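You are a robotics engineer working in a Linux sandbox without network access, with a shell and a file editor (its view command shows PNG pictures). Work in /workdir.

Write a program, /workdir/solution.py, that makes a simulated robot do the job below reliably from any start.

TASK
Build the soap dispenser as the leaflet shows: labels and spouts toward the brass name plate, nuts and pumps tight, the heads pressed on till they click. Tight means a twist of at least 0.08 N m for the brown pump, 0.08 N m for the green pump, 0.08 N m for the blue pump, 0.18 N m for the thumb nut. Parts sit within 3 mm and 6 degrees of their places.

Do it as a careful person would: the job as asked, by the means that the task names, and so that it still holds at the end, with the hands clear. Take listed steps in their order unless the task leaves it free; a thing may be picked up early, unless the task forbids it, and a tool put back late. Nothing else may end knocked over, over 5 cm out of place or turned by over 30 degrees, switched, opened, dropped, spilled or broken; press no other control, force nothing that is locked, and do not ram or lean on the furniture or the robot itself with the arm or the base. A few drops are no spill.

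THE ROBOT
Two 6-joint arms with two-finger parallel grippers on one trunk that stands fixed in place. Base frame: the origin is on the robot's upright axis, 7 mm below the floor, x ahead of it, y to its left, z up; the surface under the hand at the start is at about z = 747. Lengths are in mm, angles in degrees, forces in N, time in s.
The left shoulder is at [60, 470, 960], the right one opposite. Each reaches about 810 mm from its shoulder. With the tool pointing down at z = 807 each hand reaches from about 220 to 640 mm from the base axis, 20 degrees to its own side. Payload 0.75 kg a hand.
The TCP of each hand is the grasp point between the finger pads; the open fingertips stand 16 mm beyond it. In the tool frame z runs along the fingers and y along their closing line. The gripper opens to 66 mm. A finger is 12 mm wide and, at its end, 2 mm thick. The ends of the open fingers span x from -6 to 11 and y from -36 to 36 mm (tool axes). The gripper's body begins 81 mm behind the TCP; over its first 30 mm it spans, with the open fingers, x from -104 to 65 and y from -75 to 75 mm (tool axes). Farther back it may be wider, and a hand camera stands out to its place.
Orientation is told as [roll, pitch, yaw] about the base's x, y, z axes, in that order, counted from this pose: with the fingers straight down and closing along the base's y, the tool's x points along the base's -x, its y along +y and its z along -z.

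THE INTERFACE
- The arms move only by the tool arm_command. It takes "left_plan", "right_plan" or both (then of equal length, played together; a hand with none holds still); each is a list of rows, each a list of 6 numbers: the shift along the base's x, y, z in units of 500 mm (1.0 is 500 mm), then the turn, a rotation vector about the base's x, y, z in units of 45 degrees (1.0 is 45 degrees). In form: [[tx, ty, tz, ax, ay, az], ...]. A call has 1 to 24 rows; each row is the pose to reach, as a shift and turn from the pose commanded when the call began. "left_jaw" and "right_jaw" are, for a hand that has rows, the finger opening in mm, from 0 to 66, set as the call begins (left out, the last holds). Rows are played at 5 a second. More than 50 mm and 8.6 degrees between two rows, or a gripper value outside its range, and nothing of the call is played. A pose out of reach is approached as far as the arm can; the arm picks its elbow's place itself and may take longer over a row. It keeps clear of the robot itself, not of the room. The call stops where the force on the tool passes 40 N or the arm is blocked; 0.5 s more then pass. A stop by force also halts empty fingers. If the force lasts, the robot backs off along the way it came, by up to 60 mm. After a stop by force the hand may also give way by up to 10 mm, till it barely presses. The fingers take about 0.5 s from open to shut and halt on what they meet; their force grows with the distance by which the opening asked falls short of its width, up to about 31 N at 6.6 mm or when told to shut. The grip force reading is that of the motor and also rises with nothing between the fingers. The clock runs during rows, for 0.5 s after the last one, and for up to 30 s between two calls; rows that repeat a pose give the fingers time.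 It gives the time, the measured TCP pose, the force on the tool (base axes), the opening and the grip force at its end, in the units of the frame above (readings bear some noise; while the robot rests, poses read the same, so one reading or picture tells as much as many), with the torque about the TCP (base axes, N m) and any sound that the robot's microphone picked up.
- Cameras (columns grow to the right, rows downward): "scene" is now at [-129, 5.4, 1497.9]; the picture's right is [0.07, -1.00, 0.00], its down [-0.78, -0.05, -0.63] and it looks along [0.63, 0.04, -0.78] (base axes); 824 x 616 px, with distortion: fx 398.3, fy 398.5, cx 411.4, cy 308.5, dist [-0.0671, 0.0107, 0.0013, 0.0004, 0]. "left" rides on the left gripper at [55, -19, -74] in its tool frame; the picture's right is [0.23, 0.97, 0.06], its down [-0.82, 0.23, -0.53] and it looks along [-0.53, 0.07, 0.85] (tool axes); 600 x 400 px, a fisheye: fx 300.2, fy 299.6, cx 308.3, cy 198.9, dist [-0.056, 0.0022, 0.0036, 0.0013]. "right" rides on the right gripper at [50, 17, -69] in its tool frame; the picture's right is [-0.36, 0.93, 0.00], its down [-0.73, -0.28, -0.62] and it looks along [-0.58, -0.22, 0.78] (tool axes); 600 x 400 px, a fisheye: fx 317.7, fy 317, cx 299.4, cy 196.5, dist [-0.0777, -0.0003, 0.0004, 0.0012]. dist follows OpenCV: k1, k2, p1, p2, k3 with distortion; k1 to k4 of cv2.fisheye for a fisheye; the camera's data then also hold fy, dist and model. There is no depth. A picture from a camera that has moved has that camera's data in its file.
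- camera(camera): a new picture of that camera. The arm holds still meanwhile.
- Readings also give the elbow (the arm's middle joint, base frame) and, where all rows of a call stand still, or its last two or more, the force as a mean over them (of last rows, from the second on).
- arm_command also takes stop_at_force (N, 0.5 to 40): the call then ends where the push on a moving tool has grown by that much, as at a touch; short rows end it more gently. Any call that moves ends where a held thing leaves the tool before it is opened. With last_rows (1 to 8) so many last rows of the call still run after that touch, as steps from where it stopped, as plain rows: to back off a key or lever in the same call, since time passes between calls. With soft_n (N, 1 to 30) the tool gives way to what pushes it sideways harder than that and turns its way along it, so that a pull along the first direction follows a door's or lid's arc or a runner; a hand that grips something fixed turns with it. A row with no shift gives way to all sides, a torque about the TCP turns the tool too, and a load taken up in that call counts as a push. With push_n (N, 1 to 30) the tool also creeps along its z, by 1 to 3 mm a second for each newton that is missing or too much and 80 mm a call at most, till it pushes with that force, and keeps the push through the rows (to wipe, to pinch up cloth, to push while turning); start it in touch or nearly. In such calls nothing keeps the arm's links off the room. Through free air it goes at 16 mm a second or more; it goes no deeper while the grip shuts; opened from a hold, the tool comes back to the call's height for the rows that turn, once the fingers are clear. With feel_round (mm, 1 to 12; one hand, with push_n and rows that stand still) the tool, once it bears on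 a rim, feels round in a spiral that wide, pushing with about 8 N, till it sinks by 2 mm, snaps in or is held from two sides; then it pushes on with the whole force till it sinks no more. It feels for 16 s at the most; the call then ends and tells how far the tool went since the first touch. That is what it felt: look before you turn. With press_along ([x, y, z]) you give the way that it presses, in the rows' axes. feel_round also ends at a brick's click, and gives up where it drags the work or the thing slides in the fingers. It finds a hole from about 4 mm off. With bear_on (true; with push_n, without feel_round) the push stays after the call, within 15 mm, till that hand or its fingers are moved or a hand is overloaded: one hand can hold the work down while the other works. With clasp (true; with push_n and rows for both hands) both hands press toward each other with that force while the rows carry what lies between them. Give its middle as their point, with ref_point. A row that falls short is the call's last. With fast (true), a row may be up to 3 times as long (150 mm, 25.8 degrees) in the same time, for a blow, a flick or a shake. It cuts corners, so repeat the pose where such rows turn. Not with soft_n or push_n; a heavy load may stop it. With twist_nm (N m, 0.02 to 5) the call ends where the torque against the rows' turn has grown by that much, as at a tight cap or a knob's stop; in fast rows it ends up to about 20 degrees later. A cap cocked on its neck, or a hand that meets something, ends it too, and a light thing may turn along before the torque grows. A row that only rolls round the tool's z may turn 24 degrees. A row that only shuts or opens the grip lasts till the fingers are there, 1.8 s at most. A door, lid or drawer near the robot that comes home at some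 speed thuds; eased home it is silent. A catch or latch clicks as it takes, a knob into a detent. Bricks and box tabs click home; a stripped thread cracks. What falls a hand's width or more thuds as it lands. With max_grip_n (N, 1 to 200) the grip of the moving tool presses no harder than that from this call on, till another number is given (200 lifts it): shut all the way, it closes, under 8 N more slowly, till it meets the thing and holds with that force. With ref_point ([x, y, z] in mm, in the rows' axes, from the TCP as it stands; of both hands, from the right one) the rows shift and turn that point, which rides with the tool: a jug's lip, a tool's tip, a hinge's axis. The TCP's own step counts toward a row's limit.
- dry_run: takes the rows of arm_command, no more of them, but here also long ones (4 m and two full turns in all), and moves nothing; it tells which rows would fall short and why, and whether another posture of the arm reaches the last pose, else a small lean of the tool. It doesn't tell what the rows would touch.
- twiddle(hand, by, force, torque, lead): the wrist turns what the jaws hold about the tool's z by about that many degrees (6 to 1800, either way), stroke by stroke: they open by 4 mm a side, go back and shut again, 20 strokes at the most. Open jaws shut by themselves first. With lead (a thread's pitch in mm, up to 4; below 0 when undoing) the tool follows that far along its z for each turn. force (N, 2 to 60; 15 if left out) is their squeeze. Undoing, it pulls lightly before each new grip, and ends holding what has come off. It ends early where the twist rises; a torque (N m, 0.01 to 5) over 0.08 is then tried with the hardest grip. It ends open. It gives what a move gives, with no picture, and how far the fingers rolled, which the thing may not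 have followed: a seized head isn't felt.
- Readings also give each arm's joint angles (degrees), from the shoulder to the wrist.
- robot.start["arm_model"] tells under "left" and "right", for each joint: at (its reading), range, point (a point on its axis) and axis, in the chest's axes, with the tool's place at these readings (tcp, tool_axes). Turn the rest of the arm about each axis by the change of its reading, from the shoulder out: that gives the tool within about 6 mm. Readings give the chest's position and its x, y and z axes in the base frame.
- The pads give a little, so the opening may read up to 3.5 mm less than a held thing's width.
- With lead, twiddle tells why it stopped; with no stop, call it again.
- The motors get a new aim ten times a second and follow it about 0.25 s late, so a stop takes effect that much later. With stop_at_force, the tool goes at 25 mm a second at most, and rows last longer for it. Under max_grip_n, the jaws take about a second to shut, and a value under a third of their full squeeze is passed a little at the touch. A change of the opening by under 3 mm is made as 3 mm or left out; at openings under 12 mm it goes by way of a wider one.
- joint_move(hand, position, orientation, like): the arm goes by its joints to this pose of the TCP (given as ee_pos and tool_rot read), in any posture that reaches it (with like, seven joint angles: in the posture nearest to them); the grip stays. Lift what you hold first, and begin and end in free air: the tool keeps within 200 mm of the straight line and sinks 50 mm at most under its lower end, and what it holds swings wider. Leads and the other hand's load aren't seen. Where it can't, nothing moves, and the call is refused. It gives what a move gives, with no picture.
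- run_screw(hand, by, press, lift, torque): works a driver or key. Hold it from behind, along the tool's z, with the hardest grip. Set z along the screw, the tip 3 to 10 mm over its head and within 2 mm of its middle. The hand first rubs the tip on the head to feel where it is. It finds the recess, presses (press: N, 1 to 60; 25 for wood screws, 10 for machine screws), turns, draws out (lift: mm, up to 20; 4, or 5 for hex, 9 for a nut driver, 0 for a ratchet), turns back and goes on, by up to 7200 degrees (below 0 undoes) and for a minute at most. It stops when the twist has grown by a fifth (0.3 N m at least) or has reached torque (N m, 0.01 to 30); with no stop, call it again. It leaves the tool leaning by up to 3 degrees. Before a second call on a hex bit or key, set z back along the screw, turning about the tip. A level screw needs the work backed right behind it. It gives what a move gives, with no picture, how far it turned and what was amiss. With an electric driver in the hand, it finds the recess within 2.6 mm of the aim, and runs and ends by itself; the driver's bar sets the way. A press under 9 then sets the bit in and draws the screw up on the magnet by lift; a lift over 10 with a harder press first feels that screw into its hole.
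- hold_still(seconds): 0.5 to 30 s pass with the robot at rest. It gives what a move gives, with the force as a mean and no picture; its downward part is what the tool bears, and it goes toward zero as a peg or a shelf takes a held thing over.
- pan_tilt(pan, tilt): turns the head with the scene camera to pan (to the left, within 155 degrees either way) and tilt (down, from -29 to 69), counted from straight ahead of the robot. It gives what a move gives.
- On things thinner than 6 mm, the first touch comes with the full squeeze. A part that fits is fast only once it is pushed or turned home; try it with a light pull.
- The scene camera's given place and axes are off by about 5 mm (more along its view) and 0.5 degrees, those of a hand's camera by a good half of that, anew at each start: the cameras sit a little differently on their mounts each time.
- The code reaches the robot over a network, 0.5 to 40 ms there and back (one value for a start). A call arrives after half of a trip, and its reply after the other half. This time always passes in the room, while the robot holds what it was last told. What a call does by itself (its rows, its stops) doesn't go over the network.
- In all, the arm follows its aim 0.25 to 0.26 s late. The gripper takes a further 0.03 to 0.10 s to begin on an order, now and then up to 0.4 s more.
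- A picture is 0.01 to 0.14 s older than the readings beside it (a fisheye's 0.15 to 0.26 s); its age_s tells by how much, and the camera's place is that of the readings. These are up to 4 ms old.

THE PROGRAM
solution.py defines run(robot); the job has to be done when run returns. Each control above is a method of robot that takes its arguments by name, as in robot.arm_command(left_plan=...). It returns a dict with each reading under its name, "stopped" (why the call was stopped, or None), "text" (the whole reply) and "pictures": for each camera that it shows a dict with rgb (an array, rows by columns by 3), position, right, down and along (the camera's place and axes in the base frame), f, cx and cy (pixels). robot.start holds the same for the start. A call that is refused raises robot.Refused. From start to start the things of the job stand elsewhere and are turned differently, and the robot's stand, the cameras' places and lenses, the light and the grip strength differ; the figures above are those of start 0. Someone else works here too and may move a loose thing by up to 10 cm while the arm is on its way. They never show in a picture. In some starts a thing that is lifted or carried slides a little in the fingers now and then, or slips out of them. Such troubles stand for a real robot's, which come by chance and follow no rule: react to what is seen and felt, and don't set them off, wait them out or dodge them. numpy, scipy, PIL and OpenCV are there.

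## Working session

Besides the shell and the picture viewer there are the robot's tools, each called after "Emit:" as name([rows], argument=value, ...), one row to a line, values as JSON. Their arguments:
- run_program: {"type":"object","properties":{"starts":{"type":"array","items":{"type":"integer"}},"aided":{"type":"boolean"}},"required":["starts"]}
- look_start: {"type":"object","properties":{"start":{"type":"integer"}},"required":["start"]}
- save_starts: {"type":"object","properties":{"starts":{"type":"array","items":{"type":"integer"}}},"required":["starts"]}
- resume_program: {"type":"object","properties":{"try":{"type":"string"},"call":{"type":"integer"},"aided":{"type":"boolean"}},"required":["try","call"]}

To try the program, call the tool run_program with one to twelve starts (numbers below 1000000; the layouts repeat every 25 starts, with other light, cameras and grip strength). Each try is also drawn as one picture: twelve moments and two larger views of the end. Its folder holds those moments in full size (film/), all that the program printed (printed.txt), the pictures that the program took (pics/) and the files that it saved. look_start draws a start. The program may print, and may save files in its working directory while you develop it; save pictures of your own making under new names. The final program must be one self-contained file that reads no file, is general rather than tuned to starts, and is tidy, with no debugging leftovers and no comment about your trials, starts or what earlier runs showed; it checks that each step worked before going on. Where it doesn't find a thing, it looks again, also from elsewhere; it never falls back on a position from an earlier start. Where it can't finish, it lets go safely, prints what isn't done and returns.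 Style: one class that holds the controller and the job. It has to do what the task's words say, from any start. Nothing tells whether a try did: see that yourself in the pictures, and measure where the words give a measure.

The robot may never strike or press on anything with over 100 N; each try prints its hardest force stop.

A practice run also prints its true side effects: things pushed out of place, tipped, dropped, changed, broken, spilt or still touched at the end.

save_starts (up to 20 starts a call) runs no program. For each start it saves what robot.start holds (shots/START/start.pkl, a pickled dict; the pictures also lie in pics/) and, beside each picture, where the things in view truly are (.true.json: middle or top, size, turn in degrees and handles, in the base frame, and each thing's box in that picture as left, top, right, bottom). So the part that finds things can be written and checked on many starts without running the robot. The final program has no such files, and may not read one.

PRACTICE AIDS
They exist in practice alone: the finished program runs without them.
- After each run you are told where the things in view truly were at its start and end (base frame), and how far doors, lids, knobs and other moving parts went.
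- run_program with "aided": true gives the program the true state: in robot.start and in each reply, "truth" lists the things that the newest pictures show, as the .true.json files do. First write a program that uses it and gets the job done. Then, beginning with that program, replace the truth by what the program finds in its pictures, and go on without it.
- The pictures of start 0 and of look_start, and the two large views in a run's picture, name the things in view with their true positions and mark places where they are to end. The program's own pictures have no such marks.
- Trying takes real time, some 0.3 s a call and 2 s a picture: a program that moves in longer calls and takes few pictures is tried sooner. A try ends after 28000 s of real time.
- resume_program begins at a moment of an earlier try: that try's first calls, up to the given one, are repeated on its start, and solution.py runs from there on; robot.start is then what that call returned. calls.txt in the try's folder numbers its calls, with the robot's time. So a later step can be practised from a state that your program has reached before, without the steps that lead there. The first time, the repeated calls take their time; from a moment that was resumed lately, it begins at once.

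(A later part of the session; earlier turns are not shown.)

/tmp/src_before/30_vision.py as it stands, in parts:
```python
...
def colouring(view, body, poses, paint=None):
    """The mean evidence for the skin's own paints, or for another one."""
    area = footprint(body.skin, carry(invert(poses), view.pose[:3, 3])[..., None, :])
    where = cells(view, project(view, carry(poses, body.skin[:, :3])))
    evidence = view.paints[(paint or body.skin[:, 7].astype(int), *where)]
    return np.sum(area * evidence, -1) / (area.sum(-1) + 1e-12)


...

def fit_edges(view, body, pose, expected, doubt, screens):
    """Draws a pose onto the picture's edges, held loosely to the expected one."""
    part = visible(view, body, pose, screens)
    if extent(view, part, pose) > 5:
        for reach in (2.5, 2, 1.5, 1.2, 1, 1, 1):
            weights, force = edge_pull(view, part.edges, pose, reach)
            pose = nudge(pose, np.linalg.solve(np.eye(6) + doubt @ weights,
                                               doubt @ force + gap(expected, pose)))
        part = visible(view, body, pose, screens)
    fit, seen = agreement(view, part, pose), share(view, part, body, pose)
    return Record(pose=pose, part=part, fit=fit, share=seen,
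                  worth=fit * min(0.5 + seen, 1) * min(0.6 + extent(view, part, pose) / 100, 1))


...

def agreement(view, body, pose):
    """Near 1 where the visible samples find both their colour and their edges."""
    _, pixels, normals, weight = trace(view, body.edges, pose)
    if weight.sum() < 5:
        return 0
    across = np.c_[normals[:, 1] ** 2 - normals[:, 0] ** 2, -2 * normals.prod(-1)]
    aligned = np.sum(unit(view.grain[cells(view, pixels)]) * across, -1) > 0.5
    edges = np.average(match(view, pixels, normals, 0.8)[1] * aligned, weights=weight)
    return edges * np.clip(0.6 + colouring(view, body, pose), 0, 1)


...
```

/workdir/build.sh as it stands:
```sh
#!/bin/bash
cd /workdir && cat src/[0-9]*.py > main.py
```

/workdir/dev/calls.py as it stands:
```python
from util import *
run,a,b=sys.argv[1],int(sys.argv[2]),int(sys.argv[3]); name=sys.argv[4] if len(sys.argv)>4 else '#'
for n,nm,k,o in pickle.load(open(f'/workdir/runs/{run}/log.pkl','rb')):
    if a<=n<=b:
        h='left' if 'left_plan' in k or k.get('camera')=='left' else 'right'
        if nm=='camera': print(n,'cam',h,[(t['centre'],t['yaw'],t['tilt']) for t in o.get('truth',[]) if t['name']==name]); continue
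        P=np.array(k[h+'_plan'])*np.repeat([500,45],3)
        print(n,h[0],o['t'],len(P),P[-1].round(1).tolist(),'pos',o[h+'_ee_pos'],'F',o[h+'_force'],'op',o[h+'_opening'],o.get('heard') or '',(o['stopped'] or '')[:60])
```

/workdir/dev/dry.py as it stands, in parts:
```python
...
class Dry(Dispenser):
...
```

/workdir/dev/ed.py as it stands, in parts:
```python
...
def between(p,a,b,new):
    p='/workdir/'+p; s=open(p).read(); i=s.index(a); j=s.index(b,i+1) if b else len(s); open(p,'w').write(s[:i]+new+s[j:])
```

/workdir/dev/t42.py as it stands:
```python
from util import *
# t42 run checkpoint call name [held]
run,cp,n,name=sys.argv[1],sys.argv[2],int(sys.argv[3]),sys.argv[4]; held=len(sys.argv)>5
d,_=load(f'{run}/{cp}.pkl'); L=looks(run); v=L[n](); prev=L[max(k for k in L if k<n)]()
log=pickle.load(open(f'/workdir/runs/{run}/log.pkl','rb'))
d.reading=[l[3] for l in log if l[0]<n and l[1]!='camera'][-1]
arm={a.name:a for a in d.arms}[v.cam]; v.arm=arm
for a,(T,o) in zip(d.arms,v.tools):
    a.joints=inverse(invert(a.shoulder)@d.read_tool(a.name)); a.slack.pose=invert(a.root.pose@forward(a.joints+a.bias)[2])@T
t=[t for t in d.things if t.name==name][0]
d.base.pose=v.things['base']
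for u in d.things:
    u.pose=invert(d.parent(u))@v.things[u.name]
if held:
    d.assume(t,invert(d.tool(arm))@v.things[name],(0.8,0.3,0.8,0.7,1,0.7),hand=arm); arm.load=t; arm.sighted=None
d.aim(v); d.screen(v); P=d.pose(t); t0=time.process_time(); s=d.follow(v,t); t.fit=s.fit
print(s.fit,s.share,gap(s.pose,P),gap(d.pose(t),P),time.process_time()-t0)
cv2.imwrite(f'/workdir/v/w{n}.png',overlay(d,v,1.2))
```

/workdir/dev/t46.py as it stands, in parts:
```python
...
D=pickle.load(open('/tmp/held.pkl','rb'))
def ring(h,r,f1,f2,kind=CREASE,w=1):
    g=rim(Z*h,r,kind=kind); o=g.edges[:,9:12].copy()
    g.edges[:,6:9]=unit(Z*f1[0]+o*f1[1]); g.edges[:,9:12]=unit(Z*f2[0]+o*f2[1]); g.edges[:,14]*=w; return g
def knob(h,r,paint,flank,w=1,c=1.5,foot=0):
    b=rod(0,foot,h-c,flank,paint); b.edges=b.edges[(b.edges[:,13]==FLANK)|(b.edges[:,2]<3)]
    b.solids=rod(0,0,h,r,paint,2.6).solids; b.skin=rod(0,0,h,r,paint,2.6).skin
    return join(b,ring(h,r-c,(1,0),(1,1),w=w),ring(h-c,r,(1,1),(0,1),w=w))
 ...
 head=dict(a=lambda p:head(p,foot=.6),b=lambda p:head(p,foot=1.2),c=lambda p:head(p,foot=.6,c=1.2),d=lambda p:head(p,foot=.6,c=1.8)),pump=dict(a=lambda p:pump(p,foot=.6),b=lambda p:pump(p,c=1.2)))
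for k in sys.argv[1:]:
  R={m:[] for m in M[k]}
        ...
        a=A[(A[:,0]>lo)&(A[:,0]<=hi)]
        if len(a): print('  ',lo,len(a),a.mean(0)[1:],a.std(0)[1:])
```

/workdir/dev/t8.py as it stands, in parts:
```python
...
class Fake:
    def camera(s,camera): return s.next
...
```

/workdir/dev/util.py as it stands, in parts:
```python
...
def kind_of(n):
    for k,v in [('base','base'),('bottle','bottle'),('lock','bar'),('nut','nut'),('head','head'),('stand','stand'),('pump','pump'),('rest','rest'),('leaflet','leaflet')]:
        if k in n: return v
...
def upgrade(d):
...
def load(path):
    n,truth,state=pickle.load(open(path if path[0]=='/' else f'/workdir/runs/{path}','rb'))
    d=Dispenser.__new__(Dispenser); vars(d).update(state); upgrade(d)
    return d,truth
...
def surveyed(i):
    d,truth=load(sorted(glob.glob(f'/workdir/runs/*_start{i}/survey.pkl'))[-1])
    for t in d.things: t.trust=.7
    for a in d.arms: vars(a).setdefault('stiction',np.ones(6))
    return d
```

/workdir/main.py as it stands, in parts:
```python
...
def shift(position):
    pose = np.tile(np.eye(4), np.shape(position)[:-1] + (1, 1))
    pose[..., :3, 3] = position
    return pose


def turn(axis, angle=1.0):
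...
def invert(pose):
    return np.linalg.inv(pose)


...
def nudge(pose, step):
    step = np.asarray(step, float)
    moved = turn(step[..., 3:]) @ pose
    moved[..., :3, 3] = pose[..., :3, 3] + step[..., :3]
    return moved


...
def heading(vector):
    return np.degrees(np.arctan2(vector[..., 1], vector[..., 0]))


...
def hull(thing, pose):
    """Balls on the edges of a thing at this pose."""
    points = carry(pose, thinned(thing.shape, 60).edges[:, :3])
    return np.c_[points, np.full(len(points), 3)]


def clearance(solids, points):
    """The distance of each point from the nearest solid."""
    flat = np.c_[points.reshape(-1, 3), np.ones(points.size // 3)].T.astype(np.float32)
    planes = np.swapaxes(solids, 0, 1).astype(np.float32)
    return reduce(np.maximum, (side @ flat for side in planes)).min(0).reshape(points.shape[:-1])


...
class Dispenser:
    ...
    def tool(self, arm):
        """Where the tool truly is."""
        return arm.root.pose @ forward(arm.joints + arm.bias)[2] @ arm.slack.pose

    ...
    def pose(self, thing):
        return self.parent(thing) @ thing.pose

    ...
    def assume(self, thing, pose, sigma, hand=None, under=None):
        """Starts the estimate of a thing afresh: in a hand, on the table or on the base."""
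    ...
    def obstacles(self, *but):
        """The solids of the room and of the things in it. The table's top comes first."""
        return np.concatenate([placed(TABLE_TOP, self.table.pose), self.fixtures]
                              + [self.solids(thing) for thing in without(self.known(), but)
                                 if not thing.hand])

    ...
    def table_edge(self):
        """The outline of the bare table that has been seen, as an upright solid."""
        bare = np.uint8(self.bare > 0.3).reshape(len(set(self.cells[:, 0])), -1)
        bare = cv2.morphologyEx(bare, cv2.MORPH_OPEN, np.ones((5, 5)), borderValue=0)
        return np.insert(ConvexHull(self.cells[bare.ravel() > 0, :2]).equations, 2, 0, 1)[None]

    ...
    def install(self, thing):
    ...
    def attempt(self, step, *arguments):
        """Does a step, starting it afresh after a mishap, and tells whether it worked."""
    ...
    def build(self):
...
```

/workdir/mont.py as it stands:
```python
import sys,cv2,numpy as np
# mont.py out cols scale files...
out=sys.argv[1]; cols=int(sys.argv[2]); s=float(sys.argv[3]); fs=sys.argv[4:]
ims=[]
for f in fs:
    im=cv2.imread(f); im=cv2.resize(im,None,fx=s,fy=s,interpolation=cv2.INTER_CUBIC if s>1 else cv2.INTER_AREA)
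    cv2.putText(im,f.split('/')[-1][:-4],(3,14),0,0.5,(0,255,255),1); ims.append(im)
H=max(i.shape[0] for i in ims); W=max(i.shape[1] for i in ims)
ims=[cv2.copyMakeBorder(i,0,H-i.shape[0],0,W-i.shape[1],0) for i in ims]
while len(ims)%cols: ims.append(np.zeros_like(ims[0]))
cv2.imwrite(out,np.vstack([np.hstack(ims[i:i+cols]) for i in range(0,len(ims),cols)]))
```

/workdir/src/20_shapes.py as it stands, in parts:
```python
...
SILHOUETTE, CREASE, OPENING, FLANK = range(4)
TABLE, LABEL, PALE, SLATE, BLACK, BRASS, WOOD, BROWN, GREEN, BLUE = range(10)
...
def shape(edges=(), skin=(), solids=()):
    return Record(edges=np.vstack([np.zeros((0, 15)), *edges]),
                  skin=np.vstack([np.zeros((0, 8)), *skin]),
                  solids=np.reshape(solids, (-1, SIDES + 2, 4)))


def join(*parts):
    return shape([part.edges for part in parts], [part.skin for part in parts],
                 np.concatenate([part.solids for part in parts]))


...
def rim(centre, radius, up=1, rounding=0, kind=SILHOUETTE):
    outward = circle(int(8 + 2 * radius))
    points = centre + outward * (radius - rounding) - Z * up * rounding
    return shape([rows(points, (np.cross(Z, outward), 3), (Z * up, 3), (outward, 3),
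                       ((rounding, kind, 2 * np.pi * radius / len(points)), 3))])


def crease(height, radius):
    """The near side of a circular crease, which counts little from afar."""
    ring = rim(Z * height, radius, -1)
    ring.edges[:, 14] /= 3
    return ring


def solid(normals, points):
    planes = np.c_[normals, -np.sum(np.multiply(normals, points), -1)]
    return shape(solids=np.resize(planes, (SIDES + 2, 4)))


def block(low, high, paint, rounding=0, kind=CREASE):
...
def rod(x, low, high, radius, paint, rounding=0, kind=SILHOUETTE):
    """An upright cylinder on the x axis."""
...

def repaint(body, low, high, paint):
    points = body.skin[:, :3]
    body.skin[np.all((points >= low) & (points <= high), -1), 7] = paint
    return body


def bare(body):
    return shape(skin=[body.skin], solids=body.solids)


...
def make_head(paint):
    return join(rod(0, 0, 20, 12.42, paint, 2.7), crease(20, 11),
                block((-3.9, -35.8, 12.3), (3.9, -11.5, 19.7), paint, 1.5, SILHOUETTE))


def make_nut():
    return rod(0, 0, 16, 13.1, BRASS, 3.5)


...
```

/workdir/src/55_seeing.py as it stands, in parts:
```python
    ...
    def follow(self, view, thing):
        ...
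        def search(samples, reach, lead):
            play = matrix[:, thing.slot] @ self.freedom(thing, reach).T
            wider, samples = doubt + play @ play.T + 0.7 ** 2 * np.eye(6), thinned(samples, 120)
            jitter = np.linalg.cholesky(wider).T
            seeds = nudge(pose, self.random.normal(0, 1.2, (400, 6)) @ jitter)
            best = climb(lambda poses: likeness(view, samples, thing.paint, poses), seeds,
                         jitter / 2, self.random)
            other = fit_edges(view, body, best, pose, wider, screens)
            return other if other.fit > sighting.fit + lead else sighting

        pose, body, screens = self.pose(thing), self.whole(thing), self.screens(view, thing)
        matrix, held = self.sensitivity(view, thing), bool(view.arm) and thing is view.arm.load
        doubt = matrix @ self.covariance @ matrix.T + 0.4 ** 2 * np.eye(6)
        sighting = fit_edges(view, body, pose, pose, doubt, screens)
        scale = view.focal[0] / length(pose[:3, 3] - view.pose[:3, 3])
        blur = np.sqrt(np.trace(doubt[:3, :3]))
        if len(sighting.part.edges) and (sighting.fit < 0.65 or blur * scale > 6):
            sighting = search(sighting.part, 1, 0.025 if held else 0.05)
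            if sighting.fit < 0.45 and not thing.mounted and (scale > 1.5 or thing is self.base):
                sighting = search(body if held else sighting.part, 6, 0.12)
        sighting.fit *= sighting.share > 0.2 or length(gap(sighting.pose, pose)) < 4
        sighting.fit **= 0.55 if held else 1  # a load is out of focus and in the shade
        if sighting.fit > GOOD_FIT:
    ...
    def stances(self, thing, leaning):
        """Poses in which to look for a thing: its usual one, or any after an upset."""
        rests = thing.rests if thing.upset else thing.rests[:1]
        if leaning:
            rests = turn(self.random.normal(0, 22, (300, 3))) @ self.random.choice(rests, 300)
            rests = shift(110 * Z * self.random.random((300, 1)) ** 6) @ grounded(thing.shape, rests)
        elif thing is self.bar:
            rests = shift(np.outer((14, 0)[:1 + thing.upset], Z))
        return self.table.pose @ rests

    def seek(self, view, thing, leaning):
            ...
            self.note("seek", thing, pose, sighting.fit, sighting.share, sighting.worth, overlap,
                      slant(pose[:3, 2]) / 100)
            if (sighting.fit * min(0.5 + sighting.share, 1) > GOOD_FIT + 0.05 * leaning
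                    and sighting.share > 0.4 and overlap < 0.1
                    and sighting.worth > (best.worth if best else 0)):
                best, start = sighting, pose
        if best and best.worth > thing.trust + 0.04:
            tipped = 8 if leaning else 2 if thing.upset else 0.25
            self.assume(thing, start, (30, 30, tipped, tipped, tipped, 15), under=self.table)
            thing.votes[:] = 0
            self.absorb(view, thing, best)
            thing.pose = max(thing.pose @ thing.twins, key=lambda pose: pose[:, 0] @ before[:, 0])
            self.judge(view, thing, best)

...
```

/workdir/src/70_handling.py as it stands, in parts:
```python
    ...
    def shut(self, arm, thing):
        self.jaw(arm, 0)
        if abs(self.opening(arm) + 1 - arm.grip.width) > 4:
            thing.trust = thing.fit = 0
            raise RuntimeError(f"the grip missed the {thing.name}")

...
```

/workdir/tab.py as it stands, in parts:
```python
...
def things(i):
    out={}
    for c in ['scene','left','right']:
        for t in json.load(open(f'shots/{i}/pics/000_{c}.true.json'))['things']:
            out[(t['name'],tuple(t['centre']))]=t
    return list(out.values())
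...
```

View /workdir/v/a.png

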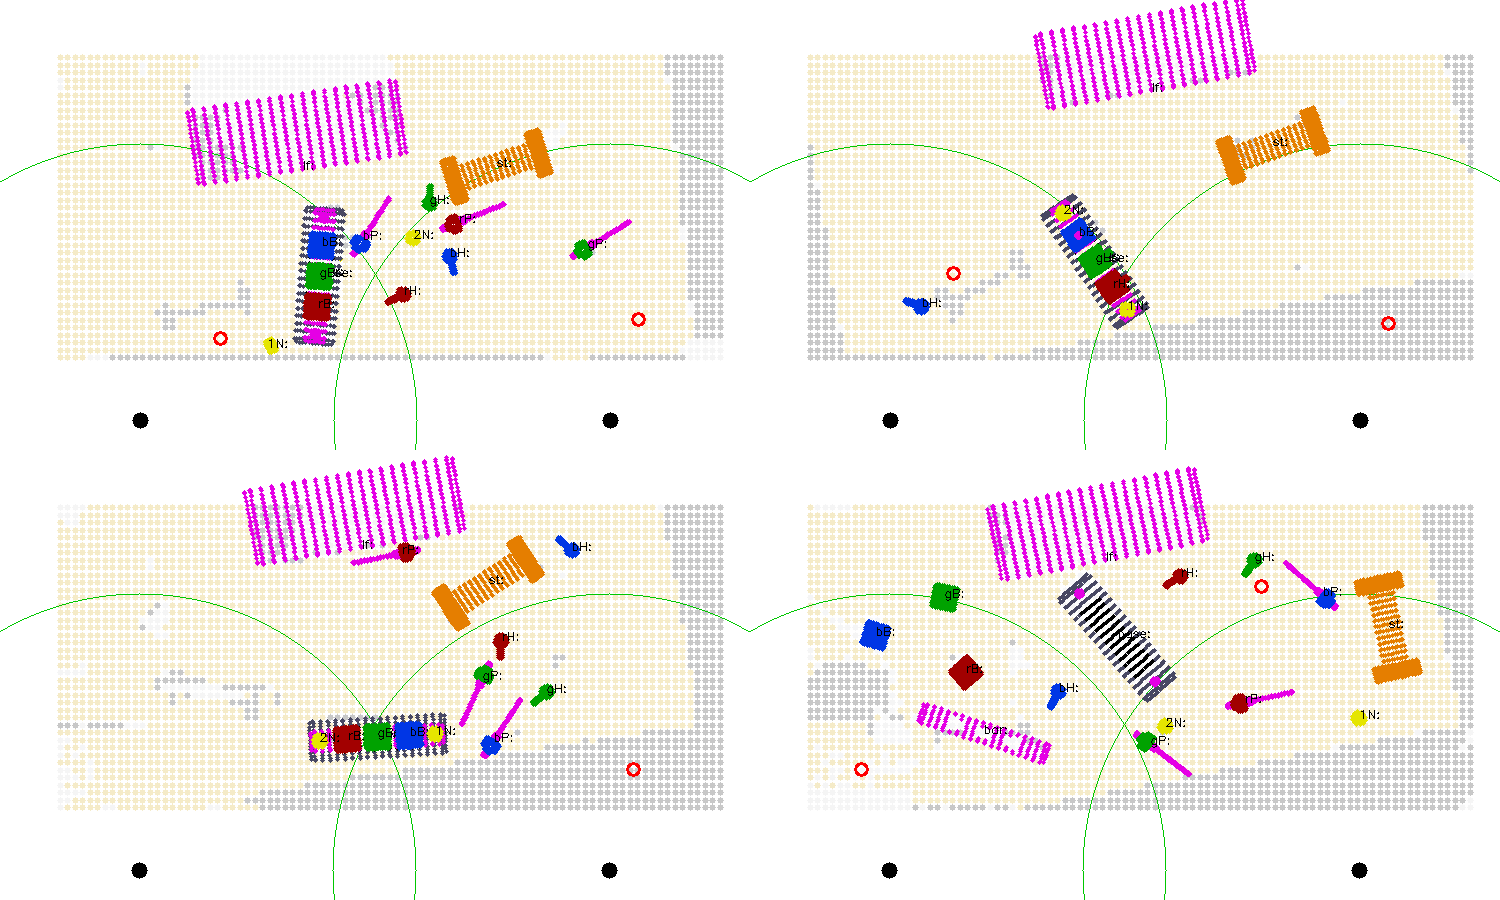

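```bash
cd /workdir && python dev/calls.py 043_start69 329 352 'lock bar' | cut -c1-200; python dev/calls.py 043_start71 64 80 'brown pump' | cut -c1-200; ls runs/043_start71/o | sed -n '/006[0-9]/,/008[0-9]/p' | tr '\n' ' '; python mont.py v/a.png 2 0.8 runs/043_start69/o/033[47].jpg runs/043_start71/o/00{7[0-9],8[0-2]}.jpg
```

```text
329 l 526.7 2 [-7.0, 3.8, -3.3, 0.5, 1.3, 0.2] pos [447.6, 333.3, 764.6] F [6.7, -2.1, -4.8] op 54.1  
330 l 528.0 3 [0.0, 0.0, 0.0, 0.0, 0.0, 0.0] pos [447.5, 333.4, 764.6] F [8.9, -4.4, 0.3] op 39.4  
331 l 528.9 2 [-0.5, 0.4, 9.0, 0.1, 0.1, -0.0] pos [446.0, 334.6, 771.4] F [6.9, -2.6, -6.8] op 39.4  
332 l 530.4 5 [2.9, -1.6, 48.0, -0.2, -0.6, 0.2] pos [446.2, 335.0, 816.1] F [0.2, -0.1, -7.3] op 39.4  
333 l 531.5 3 [0.5, -0.7, 19.9, -0.3, -0.5, -0.2] pos [447.1, 333.9, 835.9] F [0.8, -0.2, -7.0] op 39.4  
334 cam left [([446.0, 333.0, 822.0], 90.0, 0)]
335 l 535.6 17 [-28.1, -172.3, 147.8, 0.9, 1.9, -69.5] pos [425.3, 160.9, 992.0] F [-8.4, 7.8, -4.5] op 39.4  
336 l 539.5 17 [-56.7, -211.5, -83.0, 2.1, -3.6, -66.8] pos [367.5, -48.4, 906.1] F [-8.0, 15.0, -3.2] op 39.4  
337 cam left [([368.0, -43.0, 895.0], -48.0, 0)]
338 cam left [([368.0, -43.0, 895.0], -48.0, 0)]
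339 l 542.9 4 [0.7, 0.3, 8.5, -0.6, -0.2, 0.1] pos [368.0, -49.5, 909.9] F [-7.0, 12.6, -4.9] op 39.4  
340 cam left [([368.0, -44.0, 899.0], -47.0, 0)]
341 l 551.5 15 [86.2, 222.8, 261.0, -9.1, -11.3, 47.3] pos [462.5, 163.8, 1169.0] F [12.7, -11.5, 8.0] op 39.4  
342 l 554.6 13 [-91.6, 120.8, 60.0, -33.0, 2.2, 67.9] pos [370.8, 286.7, 1238.4] F [7.3, -7.1, 7.4] op 39.4  
343 l 557.7 13 [7.7, -157.0, -281.8, 10.7, 21.6, 1.7] pos [374.4, 135.9, 962.5] F [1.0, -2.2, 2.5] op 39.4  
344 cam left [([374.0, 137.0, 950.0], 76.0, 1)]
345 l 559.6 5 [0.6, 0.4, -63.9, 0.3, 0.1, -0.5] pos [374.0, 135.7, 898.4] F [1.6, -1.3, 2.2] op 39.4  
346 l 560.9 4 [1.2, 0.8, -9.3, -0.2, 0.2, 0.4] pos [373.6, 135.6, 889.7] F [1.0, 0.0, 2.0] op 39.4  
347 l 562.2 4 [-1.1, -1.3, 6.5, -0.3, -0.3, -0.1] pos [373.2, 135.6, 888.7] F [4.9, -5.5, -0.3] op 39.4  
348 l 563.3 3 [0.0, 0.0, 0.0, 0.0, 0.0, 0.0] pos [373.1, 135.7, 888.7] F [4.8, -6.4, 0.3] op 43.5  
349 l 564.4 3 [0.0, 0.0, 0.0, 0.0, 0.0, 0.0] pos [373.1, 135.7, 888.6] F [4.3, -6.9, 0.6] op 54.4  
350 l 566.5 8 [-0.7, 0.6, 80.9, -0.9, -0.4, 0.4] pos [371.0, 137.3, 960.1] F [0.2, -1.3, -4.7] op 54.4  
351 cam left [([397.0, 133.0, 737.0], 97.0, 0)]
352 l 572.7 16 [-88.5, 150.6, 271.9, -18.8, -2.4, -59.3] pos [290.3, 282.4, 1242.8] F [0.2, -1.4, -5.3] op 54.4  
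64 r 144.6 15 [34.4, 80.6, 40.5, 25.4, -38.7, -50.6] pos [478.3, -286.6, 916.9] F [-6.5, -4.2, -0.4] op 21.8  
65 r 148.0 14 [86.5, 125.5, -0.2, 39.1, -15.4, -67.6] pos [565.6, -161.2, 913.6] F [-10.7, -5.3, 0.0] op 21.8  
66 r 151.3 14 [77.8, 72.1, -86.6, 31.5, 4.0, -39.9] pos [642.4, -91.4, 824.2] F [-12.4, -7.3, 2.3] op 21.8  
67 cam right [([668.0, -30.0, 761.0], 73.0, 90)]
68 r 153.0 4 [-2.6, -2.1, -52.4, 0.3, 0.7, 0.4] pos [640.5, -89.8, 777.6] F [2.7, 0.5, 2.1] op 21.8  
69 r 153.9 2 [3.0, 0.8, 22.2, 0.9, -1.1, 0.1] pos [639.7, -92.0, 776.4] F [9.2, 5.5, -5.5] op 21.8  
70 r 154.8 2 [0.5, 2.0, 8.6, 0.1, -0.8, -0.1] pos [641.6, -91.7, 782.8] F [12.0, 6.7, -6.1] op 21.8  
71 cam right [([668.0, -30.0, 761.0], 73.0, 90)]
72 r 156.5 4 [-4.7, 0.1, -45.8, -0.7, 1.6, 0.4] pos [638.8, -90.5, 758.7] F [-9.5, -7.1, 3.2] op 21.8  
73 r 157.4 2 [7.5, 2.4, 30.1, 1.4, -2.0, 0.2] pos [639.6, -87.5, 763.9] F [0.8, 2.3, -5.1] op 21.8  
74 r 158.3 2 [1.0, -3.5, -2.6, -0.4, -0.1, -0.4] pos [642.4, -90.3, 764.7] F [6.0, 3.1, -6.5] op 21.8  
75 r 159.2 2 [-3.2, 1.9, -3.2, -0.0, 0.4, -0.1] pos [641.9, -90.7, 762.9] F [4.7, 3.2, -4.8] op 21.8  
76 r 160.2 2 [-1.6, 0.5, -1.4, -0.2, 0.2, 0.2] pos [640.3, -91.6, 761.8] F [15.8, 9.3, -6.4] op 21.8  
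77 r 161.1 2 [0.5, 1.6, 1.4, -0.0, -0.5, 0.3] pos [640.2, -89.5, 762.9] F [11.1, 6.2, -5.7] op 21.8  
78 r 162.4 3 [0.0, 0.0, 0.0, 0.0, 0.0, 0.0] pos [642.6, -88.6, 770.7] F [8.6, 3.7, -1.7] op 0.0  
79 r 163.8 4 [-2.3, -2.3, -11.7, -0.7, 0.8, 0.0] pos [642.6, -88.8, 770.8] F [0.2, -0.4, 1.0] op 0.0  
80 r 165.1 3 [0.0, 0.0, 0.0, 0.0, 0.0, 0.0] pos [642.7, -89.0, 770.7] F [0.2, 0.1, 1.9] op 21.8  
0063.jpg 0067.jpg 0071.jpg 0082.jpg 
```

View /workdir/v/a.png

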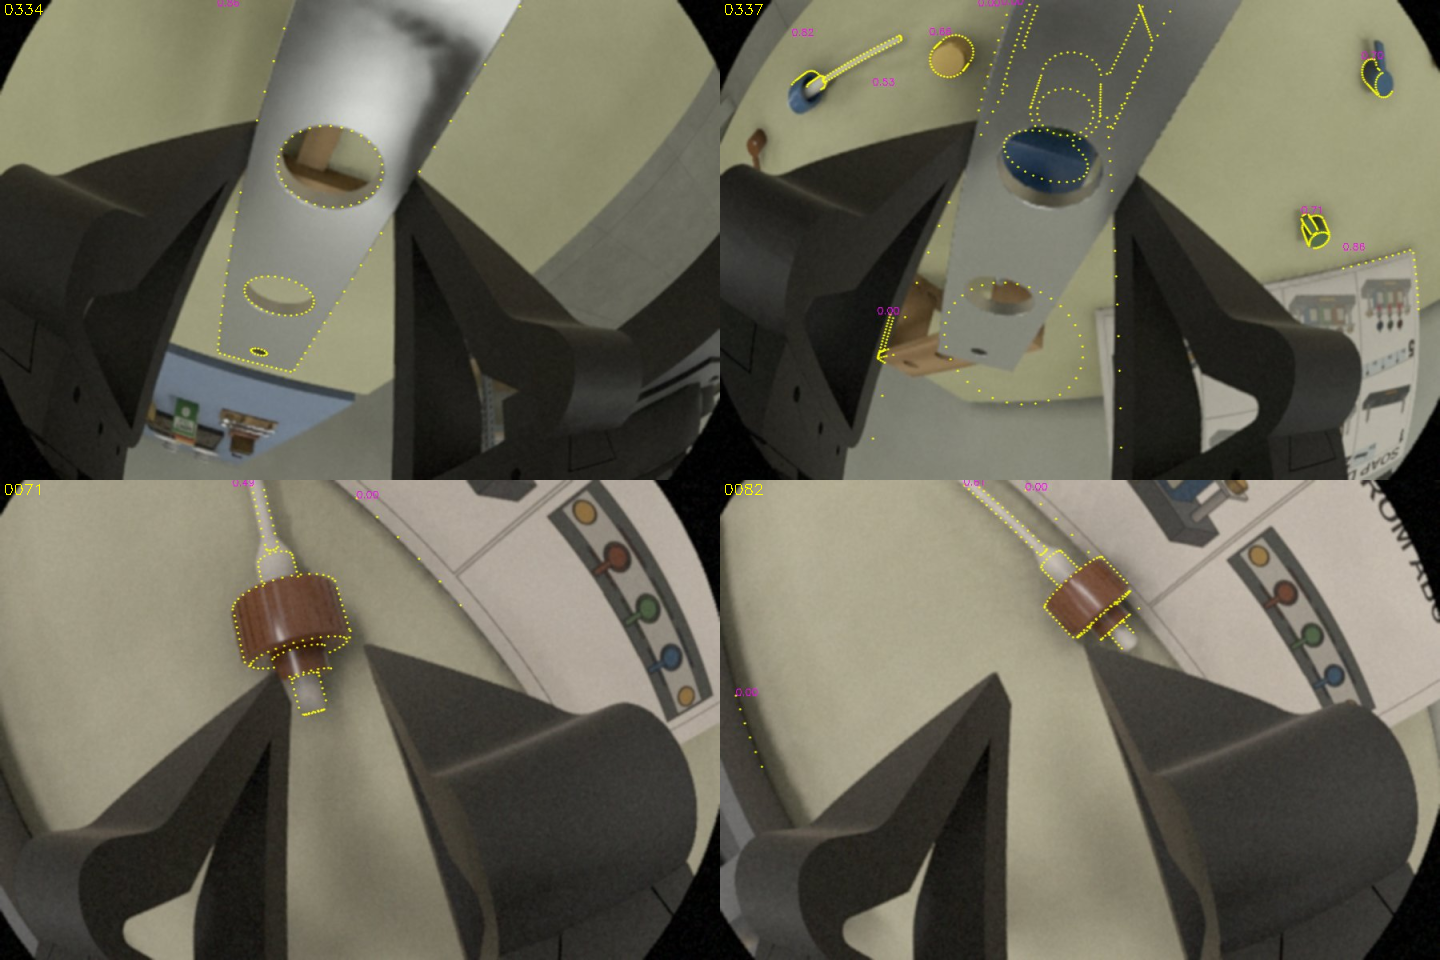

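```bash
cd /workdir && cp -r src /tmp/src_043 && ./e <<'E'
between('src/20_shapes.py', 'def crease(', 'def solid(', '''def ring(height, radius, slopes=(0, 90)):
    """A circular edge between two faces that slope so steeply."""
    body = rim(Z * height, radius)
    body.edges[:, 6:12] = np.hstack([Z * np.cos(slope) + body.edges[:, 9:12] * np.sin(slope)
                                     for slope in np.radians(slopes)])
    return body


def crease(*where):
    """A ring where both its faces show, which counts little from afar."""
    return shape([ring(*where).edges * np.repeat([1, -1, 1, 1 / 3], [6, 3, 5, 1])])


''')
between('src/20_shapes.py', 'def repaint(', 'def repaint(', '''def knob(foot, height, radius, paint, ribs=0.0, chamfer=(1.5, 1.5), low=1):
    """A cylinder with a chamfer round its top, and with ribs that stand out from its wall."""
    wall = rod(0, foot, height - chamfer[1], radius + ribs, paint).edges
    rings = (height, radius - chamfer[0], (0, 45)), (height - chamfer[1], radius, (45, 90))
    return join(bare(rod(0, 0, height, radius, paint, 2.6)),
                shape([wall[wall[:, 2] < height - chamfer[1]]]),
                *[ring(*where) for where in rings], *[crease(*where) for where in rings[:1 + low]])


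''') if 0 else sub('src/20_shapes.py','def repaint(', '''def knob(foot, height, radius, paint, ribs=0.0, chamfer=(1.5, 1.5), low=1):
    """A cylinder with a chamfer round its top, and with ribs that stand out from its wall."""
    wall = rod(0, foot, height - chamfer[1], radius + ribs, paint).edges
    rings = (height, radius - chamfer[0], (0, 45)), (height - chamfer[1], radius, (45, 90))
    return join(bare(rod(0, 0, height, radius, paint, 2.6)),
                shape([wall[wall[:, 2] < height - chamfer[1]]]),
                *[ring(*where) for where in rings], *[crease(*where) for where in rings[:1 + low]])


def repaint(''')
E
./build.sh; cd dev; python - <<'E'
s=open('t46.py').read()
a=s.index('def ring'); b=s.index('for k in sys')
s=s[:a]+'''
def pump(p,foot=0,r=16,ribs=.15,**k): return join(knob(foot,18,r,p,ribs,**k),bare(rod(0,18,25,8,p)),rod(0,25,35.7,4,PALE,1.5),rod(0,-14,0,5.6,PALE),rod(0,-98,-19,2,PALE),*[crease(*g) for g in((18,8),(25,8),(35.7,3))])
def head(p,foot=0,r=12.5,ribs=0,**k): return join(knob(foot,20,r,p,ribs,**k),block((-3.9,-35.8,12.3),(3.9,-11.5,19.7),p,1.5,SILHOUETTE))
exec(open('/tmp/M.py').read())
'''+s[b:]
s=s.replace("a.mean(0)[1:],a.std(0)[1:]","a.mean(0)[6:],a.std(0)[7:10]")
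open('t46.py','w').write(s)
E
cat > /tmp/M.py <<'E'
M=dict(nut=dict(a=lambda p:knob(1.2,16,13,BRASS,.3),b=lambda p:knob(1.2,16,13,BRASS,.3,low=0)),
 head=dict(a=lambda p:head(p,.4,chamfer=(1.5,2)),b=lambda p:head(p,.4,chamfer=(1.8,1.8)),c=lambda p:head(p,.4,chamfer=(1.8,1.8),low=0),d=lambda p:head(p,0,12.4,chamfer=(1.7,1.7),low=0)),pump=dict(a=lambda p:pump(p,low=0),b=lambda p:pump(p,0,16,.35,low=0),c=lambda p:pump(p,0,16.1,.25,low=1)))
E
python t46.py nut head pump
```

```text
nut a jitter [0.09 0.85 0.95 2.02 4.79 6.69]
   0 24 [ 0.72 -0.01 -0.2   0.15  0.83] [0.62 0.68 0.46]
   50 49 [ 0.68  0.41 -0.08  0.06  0.82] [0.68 0.66 0.7 ]
   65 31 [0.66 0.29 0.42 0.73 1.61] [0.71 0.75 0.72]
nut b jitter [0.1  0.85 0.93 2.04 4.8  6.67]
   0 24 [ 0.77  0.07 -0.21  0.    0.81] [0.64 0.68 0.47]
   50 49 [ 0.71  0.46 -0.08 -0.    0.82] [0.67 0.66 0.71]
   65 31 [0.66 0.31 0.42 0.69 1.67] [0.7  0.75 0.71]
head a jitter [0.06 0.07 0.17 0.3  0.23 0.11]
   0 39 [ 0.59  0.5  -0.22  0.29  0.72] [0.8  0.59 0.69]
   50 51 [ 0.6   0.29 -0.05  0.31  0.72] [0.7  0.81 0.91]
   65 55 [ 0.59 -0.02 -0.28  0.5   0.78] [0.55 0.59 0.65]
head b jitter [0.07 0.08 0.16 0.32 0.22 0.13]
   0 39 [ 0.59  0.41 -0.23  0.41  0.65] [0.79 0.59 0.71]
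   50 51 [ 0.59  0.17 -0.05  0.43  0.75] [0.7  0.82 0.92]
   65 55 [ 0.57 -0.1  -0.27  0.73  0.91] [0.57 0.56 0.62]
head c jitter [0.07 0.08 0.17 0.33 0.23 0.11]
   0 39 [ 0.66  0.52 -0.23  0.25  0.6 ] [0.83 0.59 0.7 ]
   50 51 [ 0.62  0.17 -0.05  0.43  0.77] [0.7  0.82 0.94]
   65 55 [ 0.59 -0.12 -0.27  0.78  0.95] [0.57 0.56 0.61]
head d jitter [0.08 0.1  0.21 0.39 0.28 0.13]
   0 39 [ 0.65  0.88 -0.24  0.09  0.66] [0.89 0.6  0.69]
   50 51 [ 0.61  0.14 -0.05  0.49  0.72] [0.72 0.81 0.96]
   65 55 [ 0.58 -0.17 -0.28  0.99  1.04] [0.59 0.57 0.63]
pump a jitter [0.04 0.05 0.27 0.52 0.26 0.19]
   0 36 [ 0.54 -2.22 -0.1   0.7   0.74] [1.84 0.58 0.79]
   50 51 [ 0.66  0.77 -0.07  0.86  0.73] [1.15 0.53 0.98]
   65 81 [0.66 0.6  0.01 1.05 0.67] [0.57 0.54 0.5 ]
pump b jitter [0.04 0.05 0.27 0.54 0.28 0.18]
   0 36 [ 0.54 -1.96 -0.08  0.71  0.72] [1.81 0.58 0.78]
   50 51 [ 0.66  1.19 -0.1   0.7   0.92] [1.17 0.51 1.  ]
   65 81 [ 0.66  0.82 -0.01  0.97  0.8 ] [0.59 0.55 0.51]
pump c jitter [0.04 0.05 0.23 0.53 0.3  0.18]
   0 36 [ 0.53 -2.49 -0.1   0.68  1.09] [1.13 0.56 0.79]
   50 51 [ 0.64  1.13 -0.1   0.52  0.78] [1.18 0.51 1.01]
   65 81 [0.65 0.78 0.   0.63 0.69] [0.6  0.54 0.51]
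```

```bash
cd /workdir && ./e <<'E'
between('src/20_shapes.py', 'def knob(', 'def repaint(', '''def knob(foot, height, radius, chamfer, ribs, paint):
    """A cylinder with a chamfer round its top, and ribs that stand out from its wall."""
    wall = rod(0, foot, height - chamfer, radius + ribs, paint).edges
    top = height, radius - chamfer, (0, 45)
    return join(bare(rod(0, 0, height, radius, paint, 2 * chamfer)), ring(*top), crease(*top),
                ring(height - chamfer, radius, (45, 90)), shape([wall[wall[:, 2] < height - chamfer]]))


''')
sub('src/20_shapes.py', "rod(0, 0, 20, 12.42, paint, 2.7), crease(20, 11),", "knob(0.6, 20, 12.5, 1.8, 0, paint),")
sub('src/20_shapes.py', "rod(0, 0, 16, 13.1, BRASS, 3.5)", "knob(1.2, 16, 13, 1.5, 0.3, BRASS)")
sub('src/30_vision.py', "def fit_edges(view, body, pose, expected, doubt, screens):", "def fit_edges(view, body, pose, expected, doubt, screens, credit=0):")
sub('src/30_vision.py', "agreement(view, part, pose), share", "agreement(view, part, pose, credit), share")
sub('src/30_vision.py', '''def agreement(view, body, pose):
    """Near 1 where the visible samples find both their colour and their edges."""''', '''def agreement(view, body, pose, credit):
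    """Near 1 where the visible samples find both their edges and, beyond the credit, their colour."""''')
sub('src/30_vision.py', "colouring(view, body, pose), 0, 1)", "colouring(view, body, pose), credit, 1)")
sub('src/55_seeing.py', "best, pose, wider, screens)", "best, pose, wider, screens, 0.7 * held)")
sub('src/55_seeing.py', "pose, pose, doubt, screens)\n        scale", "pose, pose, doubt, screens, 0.7 * held)\n        scale")
sub('src/55_seeing.py', "np.outer((14, 0)[:1 + thing.upset], Z)", "np.outer((14, 0), Z)")
sub('src/55_seeing.py', "self.assume(thing, start, (30, 30, tipped, tipped, tipped, 15), under=self.table)", "raised = 8 if thing is self.bar else tipped\n            self.assume(thing, start, (30, 30, raised, tipped, tipped, 15), under=self.table)")
sub('src/70_handling.py', "            thing.trust = thing.fit = 0\n", "            thing.trust, thing.fit, thing.upset = 0, 0, max(thing.upset, 1)\n")
E
./build.sh; cat dev/dry.py; cd dev; python t42.py 039_start49 gP 642 'green pump' 1;  python - <<'E'
s=open('t42.py').read()
s=s.replace("if held:\n    d.assume(t,invert(d.tool(arm))@v.things[name]","if held:\n    d.assume(t,arm.camera.pose@invert(prev.pose)@prev.things[name]")
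s=s.replace("t=[t for t in d.things","arm.camera.pose=invert(d.tool(arm))@v.pose\nt=[t for t in d.things")
open('t42.py','w').write(s)
E
python t42.py 043_start69 bar 337 'lock bar' 1;python t42.py 043_start50 1N 293 'first nut' 1;python t42.py 043_start51 2N 460 'second nut' 1;python t42.py 043_start63 1N 355 'first nut' 1
```

```text
from util import *
import traceback
class Dry(Dispenser):
    def note(s,w,*a):
        if w=='move': s.out.append(f"{short(a[0])}{a[1].name[0]}{a[2]:.1f}"); s.moves+=1
        if w=='site': s.out.append(f'site{a[0]:.0f}{a[1][:2].astype(int)}{a[2]:.1f}')
        if w=='trouble': s.out.append('TROUBLE('+str(sys.exc_info()[1])+')')
    def look(s,arm=None):
        s.looks+=1
        for t in s.things: t.fit=t.trust=.8
    def play(s,arm,path,jaw=None,force=None,**o):
        arm.joints=np.array(path[-1]); s.rows+=len(path)+3.5
        if force is not None and force.any(): s.clicks+=1
        if jaw is not None: s.reading[arm.name+'_opening']=jaw
        return False
    def roll(s,arm,angle,*a,**o): arm.joints=np.r_[arm.joints[:5],min(angle,160)]; return True
    def jaw(s,arm,o): s.reading[arm.name+'_opening']=o or arm.grip.width-1
    def twist(s,arm): return .4
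    def seated(s,t): return True
if __name__=='__main__':
  import io,contextlib
  for i in map(int,sys.argv[2:]):
    d=surveyed(i); d.__class__=Dry; d.out=[]; d.looks=d.rows=d.moves=0; d.robot=Record(Refused=KeyError); d.random=np.random.default_rng(int(sys.argv[1])); t0=time.time()
    for t in [d.base]+d.bottles: t.votes[0]+=1000
    with contextlib.redirect_stdout(io.StringIO()):
        try: d.build()
        except Exception: d.out.append(traceback.format_exc())
    print(i,'OK' if all(t.done for t in d.parts) else 'FAIL',f'cpu {time.time()-t0:.0f} moves {d.moves} rows {d.rows:.0f}',' '.join(d.out)[:420],flush=True)
    topmap(d,f'/tmp/top{i}.png')
0.6996957648961449 0.6752802694588814 [  7.99  -4.91   4.24 -31.1  -49.33  -0.  ] [  7.98  -4.94   4.17 -31.18 -49.3    0.14] 0.457640775
0.6715119978193868 0.47631917739083796 [ 0.11 -0.16 -0.11 -0.34  0.31 -0.02] [ 0.09 -0.13 -0.08 -0.35  0.33 -0.02] 0.27566003800000005
0.8391155829159918 0.9999999999825274 [ 0.06 -0.18  0.67  0.25  0.88 -0.9 ] [ 0.12 -0.24  0.56  0.2   0.54 -0.51] 0.07031531999999996
0.7922765693915345 0.9999999999781587 [ 0.35  0.1  -0.72  0.47 -1.15 -0.19] [ 0.3   0.12 -0.68  0.7  -0.92 -0.06] 0.16902100899999994
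0.7573073457957303 0.9999999999785512 [-0.05 -1.14  1.03  5.91 -1.15 -1.02] [-0.1  -1.12  1.04  5.99 -1.02 -0.64] 0.1988872180000001
```

```bash
cd /workdir/dev && cat > drop.py <<'E'
from dry import *
import io,contextlib,copy
# drop.py mode kinds layouts.. : can a part be mounted from a random place and rest?
mode,kinds=sys.argv[1],sys.argv[2].split(',')
for i in map(int,sys.argv[3:]):
    f=f'/tmp/states{i}.pkl'
    if not os.path.exists(f):
        d=surveyed(i); d.__class__=Dry; d.out=[]; d.looks=d.rows=d.moves=0; d.robot=Record(Refused=KeyError); S={}
        for t in [d.base]+d.bottles: t.votes[0]+=1000
        d.attempt(d.place_base)
        for p in d.parts: S[p.name]=pickle.dumps(vars(d)); d.attempt(d.install,p)
        pickle.dump(S,open(f,'wb'))
    S=pickle.load(open(f,'rb'))
    for j,name in enumerate(S):
        if kind_of(name) not in kinds: continue
        d=Dry.__new__(Dry); vars(d).update(pickle.loads(S[name])); upgrade(d); d.out=[]; d.moves=0; rnd=np.random.default_rng(100*i+j)
        t=[t for t in d.parts if t.name==name][0]; others=d.obstacles(t)[1:]; edge=d.table_edge()
        for _ in range(999):
            k=rnd.integers(len(t.rests)) if mode=='drop' else 0
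            if mode=='drop': P=d.table.pose@shift((d.base.pose[:3,3]+rnd.normal(0,110,3))*(1,1,0))@turn(Z,rnd.uniform(0,360))@t.rests[k]
            else: P=nudge(t.pose,np.r_[turn(Z,rnd.uniform(0,360))[:3,0]*rnd.uniform(30,100),0,0,rnd.uniform(-30,30)])
            pts=hull(t,P)[:,:3]
            if clearance(others,pts).min()>1 and clearance(edge,pts).max()<0 and pts[:,0].min()>170: break
        t.pose=P; t0=time.time()
        with contextlib.redirect_stdout(io.StringIO()):
            for d.mishaps in range(2):
                try: d.install(t); break
                except (RuntimeError,ValueError) as e: d.out.append(str(e))
        print(i,name,k,P[:2,3].round(),int(heading(P[:3,2])),'OK' if t.done else 'FAIL',d.moves,f'cpu {time.time()-t0:.0f}',' '.join(d.out)[:120],flush=True)
E
cat > ../drop.sh <<'E'
#!/bin/bash
cd /workdir; ./build.sh; export OMP_NUM_THREADS=1 OPENBLAS_NUM_THREADS=1; cd dev
python drop.py $1 $2 $(seq 0 2 ${3:-24}) > /tmp/a.txt 2>&1 &  python drop.py $1 $2 $(seq 1 2 ${3:-24}) > /tmp/b.txt 2>&1; wait; cat /tmp/a.txt /tmp/b.txt | sort -n > /tmp/$1.txt
awk '{k=$3" "$4; n[k]++; if(/FAIL/) f[k]++} END{for(k in n) print k, f[k]+0"/"n[k]}' /tmp/$1.txt | sort
E
chmod +x ../drop.sh; (time ../drop.sh drop bottle,bar,nut,pump,head 13) > /tmp/o1.txt 2>&1; cat /tmp/o1.txt
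```

```text
bar 0 8/14
bottle 0 0/32
bottle 1 4/10
head 0 1/7
head 1 12/12
head 2 13/13
head 3 10/10
nut 0 0/8
nut 1 5/20
pump 0 3/42

real	8m11.316s
user	14m15.305s
sys	1m14.571s
```

```bash
cd /workdir && grep -H -e 'left the tool' -e 'thud' runs/03[0-9]_*/dev.txt runs/04*/dev.txt | grep -v Trouble | sed 's/dev.txt//; s/arm_command stopped: //' | cut -c6-120; grep FAIL /tmp/drop.txt | grep -v 'head [123]' | cut -c1-130
```

```text
033_start0/:[104] stopped in row 5 (right hand): the held thing left the tool; the commanded pose is now the measur
033_start0/:RuntimeError: the right arm was stopped: stopped in row 5 (right hand): the held thing left the tool; t
034_start0/:[156] stopped in row 6 (left hand): the held thing left the tool; the commanded pose is now the measure
034_start11/:[218] stopped in row 9 (right hand): the held thing left the tool; the commanded pose is now the measu
034_start3/:[170] stopped in row 6 (left hand): the held thing left the tool; the commanded pose is now the measure
034_start3/:[373] stopped in row 6 (right hand): the held thing left the tool; the commanded pose is now the measur
034_start3/:[451] stopped in row 7 (left hand): the held thing left the tool; the commanded pose is now the measure
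035_start3/:[254] heard: thud
035_start5/:[125] stopped in row 8 (right hand): the held thing left the tool; the commanded pose is now the measur
036_start12/:[309] stopped in row 8 (left hand): the held thing left the tool; the commanded pose is now the measur
036_start12/:[309] heard: thud
036_start13/:[319] stopped in row 5 (right hand): the held thing left the tool; the commanded pose is now the measu
036_start15/:[195] stopped in row 5 (left hand): the held thing left the tool; the commanded pose is now the measur
036_start15/:[683] stopped in row 4 (right hand): the held thing left the tool; the commanded pose is now the measu
036_start18/:[131] stopped in row 7 (left hand): the held thing left the tool; the commanded pose is now the measur
036_start22/:[889] heard: thud
039_start27/:[1030] heard: thud
039_start30/:[526] stopped in row 2 (left hand): the held thing left the tool; the commanded pose is now the measur
039_start30/:[564] stopped in row 2 (left hand): the held thing left the tool; the commanded pose is now the measur
039_start30/:[658] stopped in row 5 (right hand): the held thing left the tool; the commanded pose is now the measu
039_start30/:[658] heard: thud
039_start30/:[798] stopped in row 7 (left hand): the held thing left the tool; the commanded pose is now the measur
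039_start30/:[897] stopped in row 8 (left hand): the held thing left the tool; the commanded pose is now the measur
039_start35/:[839] heard: thud
039_start49/:[164] stopped in row 5 (left hand): the held thing left the tool; the commanded pose is now the measur
039_start49/:[682] heard: thud
043_start50/:[302] heard: thud
043_start65/:[1024] heard: thud
043_start69/:[429] stopped in row 2 (left hand): the held thing left the tool; the commanded pose is now the measur
0 second nut 1 [362.  46.] 17 FAIL 0 cpu 13 the second nut can't be moved the second nut can't be moved
1 lock bar 0 [525.  65.] 0 FAIL 0 cpu 5 the lock bar can't be moved the lock bar can't be moved
3 blue bottle 1 [406.  -2.] 68 FAIL 0 cpu 8 the green pump can't be moved the green pump can't be moved
3 blue pump 0 [608. 290.] -178 FAIL 0 cpu 33 the blue pump can't be moved the blue pump can't be moved
3 first nut 1 [417. 300.] 122 FAIL 0 cpu 13 the first nut can't be moved the first nut can't be moved
3 lock bar 0 [393. 212.] 0 FAIL 0 cpu 6 the lock bar can't be moved the lock bar can't be moved
4 lock bar 0 [564. 154.] 0 FAIL 0 cpu 35 the lock bar can't be moved the lock bar can't be moved
6 first nut 1 [562. 118.] -101 FAIL 0 cpu 8 the first nut can't be moved the first nut can't be moved
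6 lock bar 0 [544. -77.] 0 FAIL 0 cpu 5 the lock bar can't be moved the lock bar can't be moved
7 lock bar 0 [ 562. -124.] 0 FAIL 0 cpu 5 the lock bar can't be moved the lock bar can't be moved
7 second nut 1 [ 590. -141.] 7 FAIL 0 cpu 8 the second nut can't be moved the second nut can't be moved
8 blue bottle 1 [543.  45.] 48 FAIL 0 cpu 5 the blue bottle can't be moved the blue bottle can't be moved
8 brown pump 0 [607.  58.] 157 FAIL 0 cpu 17 the brown pump can't be moved the brown pump can't be moved
8 lock bar 0 [567. -15.] 0 FAIL 0 cpu 13 the lock bar can't be moved the lock bar can't be moved
9 brown pump 0 [529. 210.] -91 FAIL 0 cpu 6 the brown pump can't be moved the brown pump can't be moved
11 lock bar 0 [ 608. -119.] 0 FAIL 0 cpu 5 the lock bar can't be moved the lock bar can't be moved
12 brown bottle 1 [658. 198.] 97 FAIL 0 cpu 26 the brown bottle can't be moved the brown bottle can't be moved
12 green head 0 [318.  42.] 0 FAIL 0 cpu 12 the green head can't be moved the green head can't be moved
12 lock bar 0 [509. -32.] 0 FAIL 10 cpu 7 bar:r9.5 bar:r10.1 bar:r8.5 bar:r19.2 bar:r12.2 no grip brings the lock bar to its place
13 green bottle 1 [539. -46.] -28 FAIL 0 cpu 5 the green bottle can't be moved the green bottle can't be moved
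13 second nut 1 [393. 135.] 46 FAIL 0 cpu 11 the second nut can't be moved the second nut can't be moved
```

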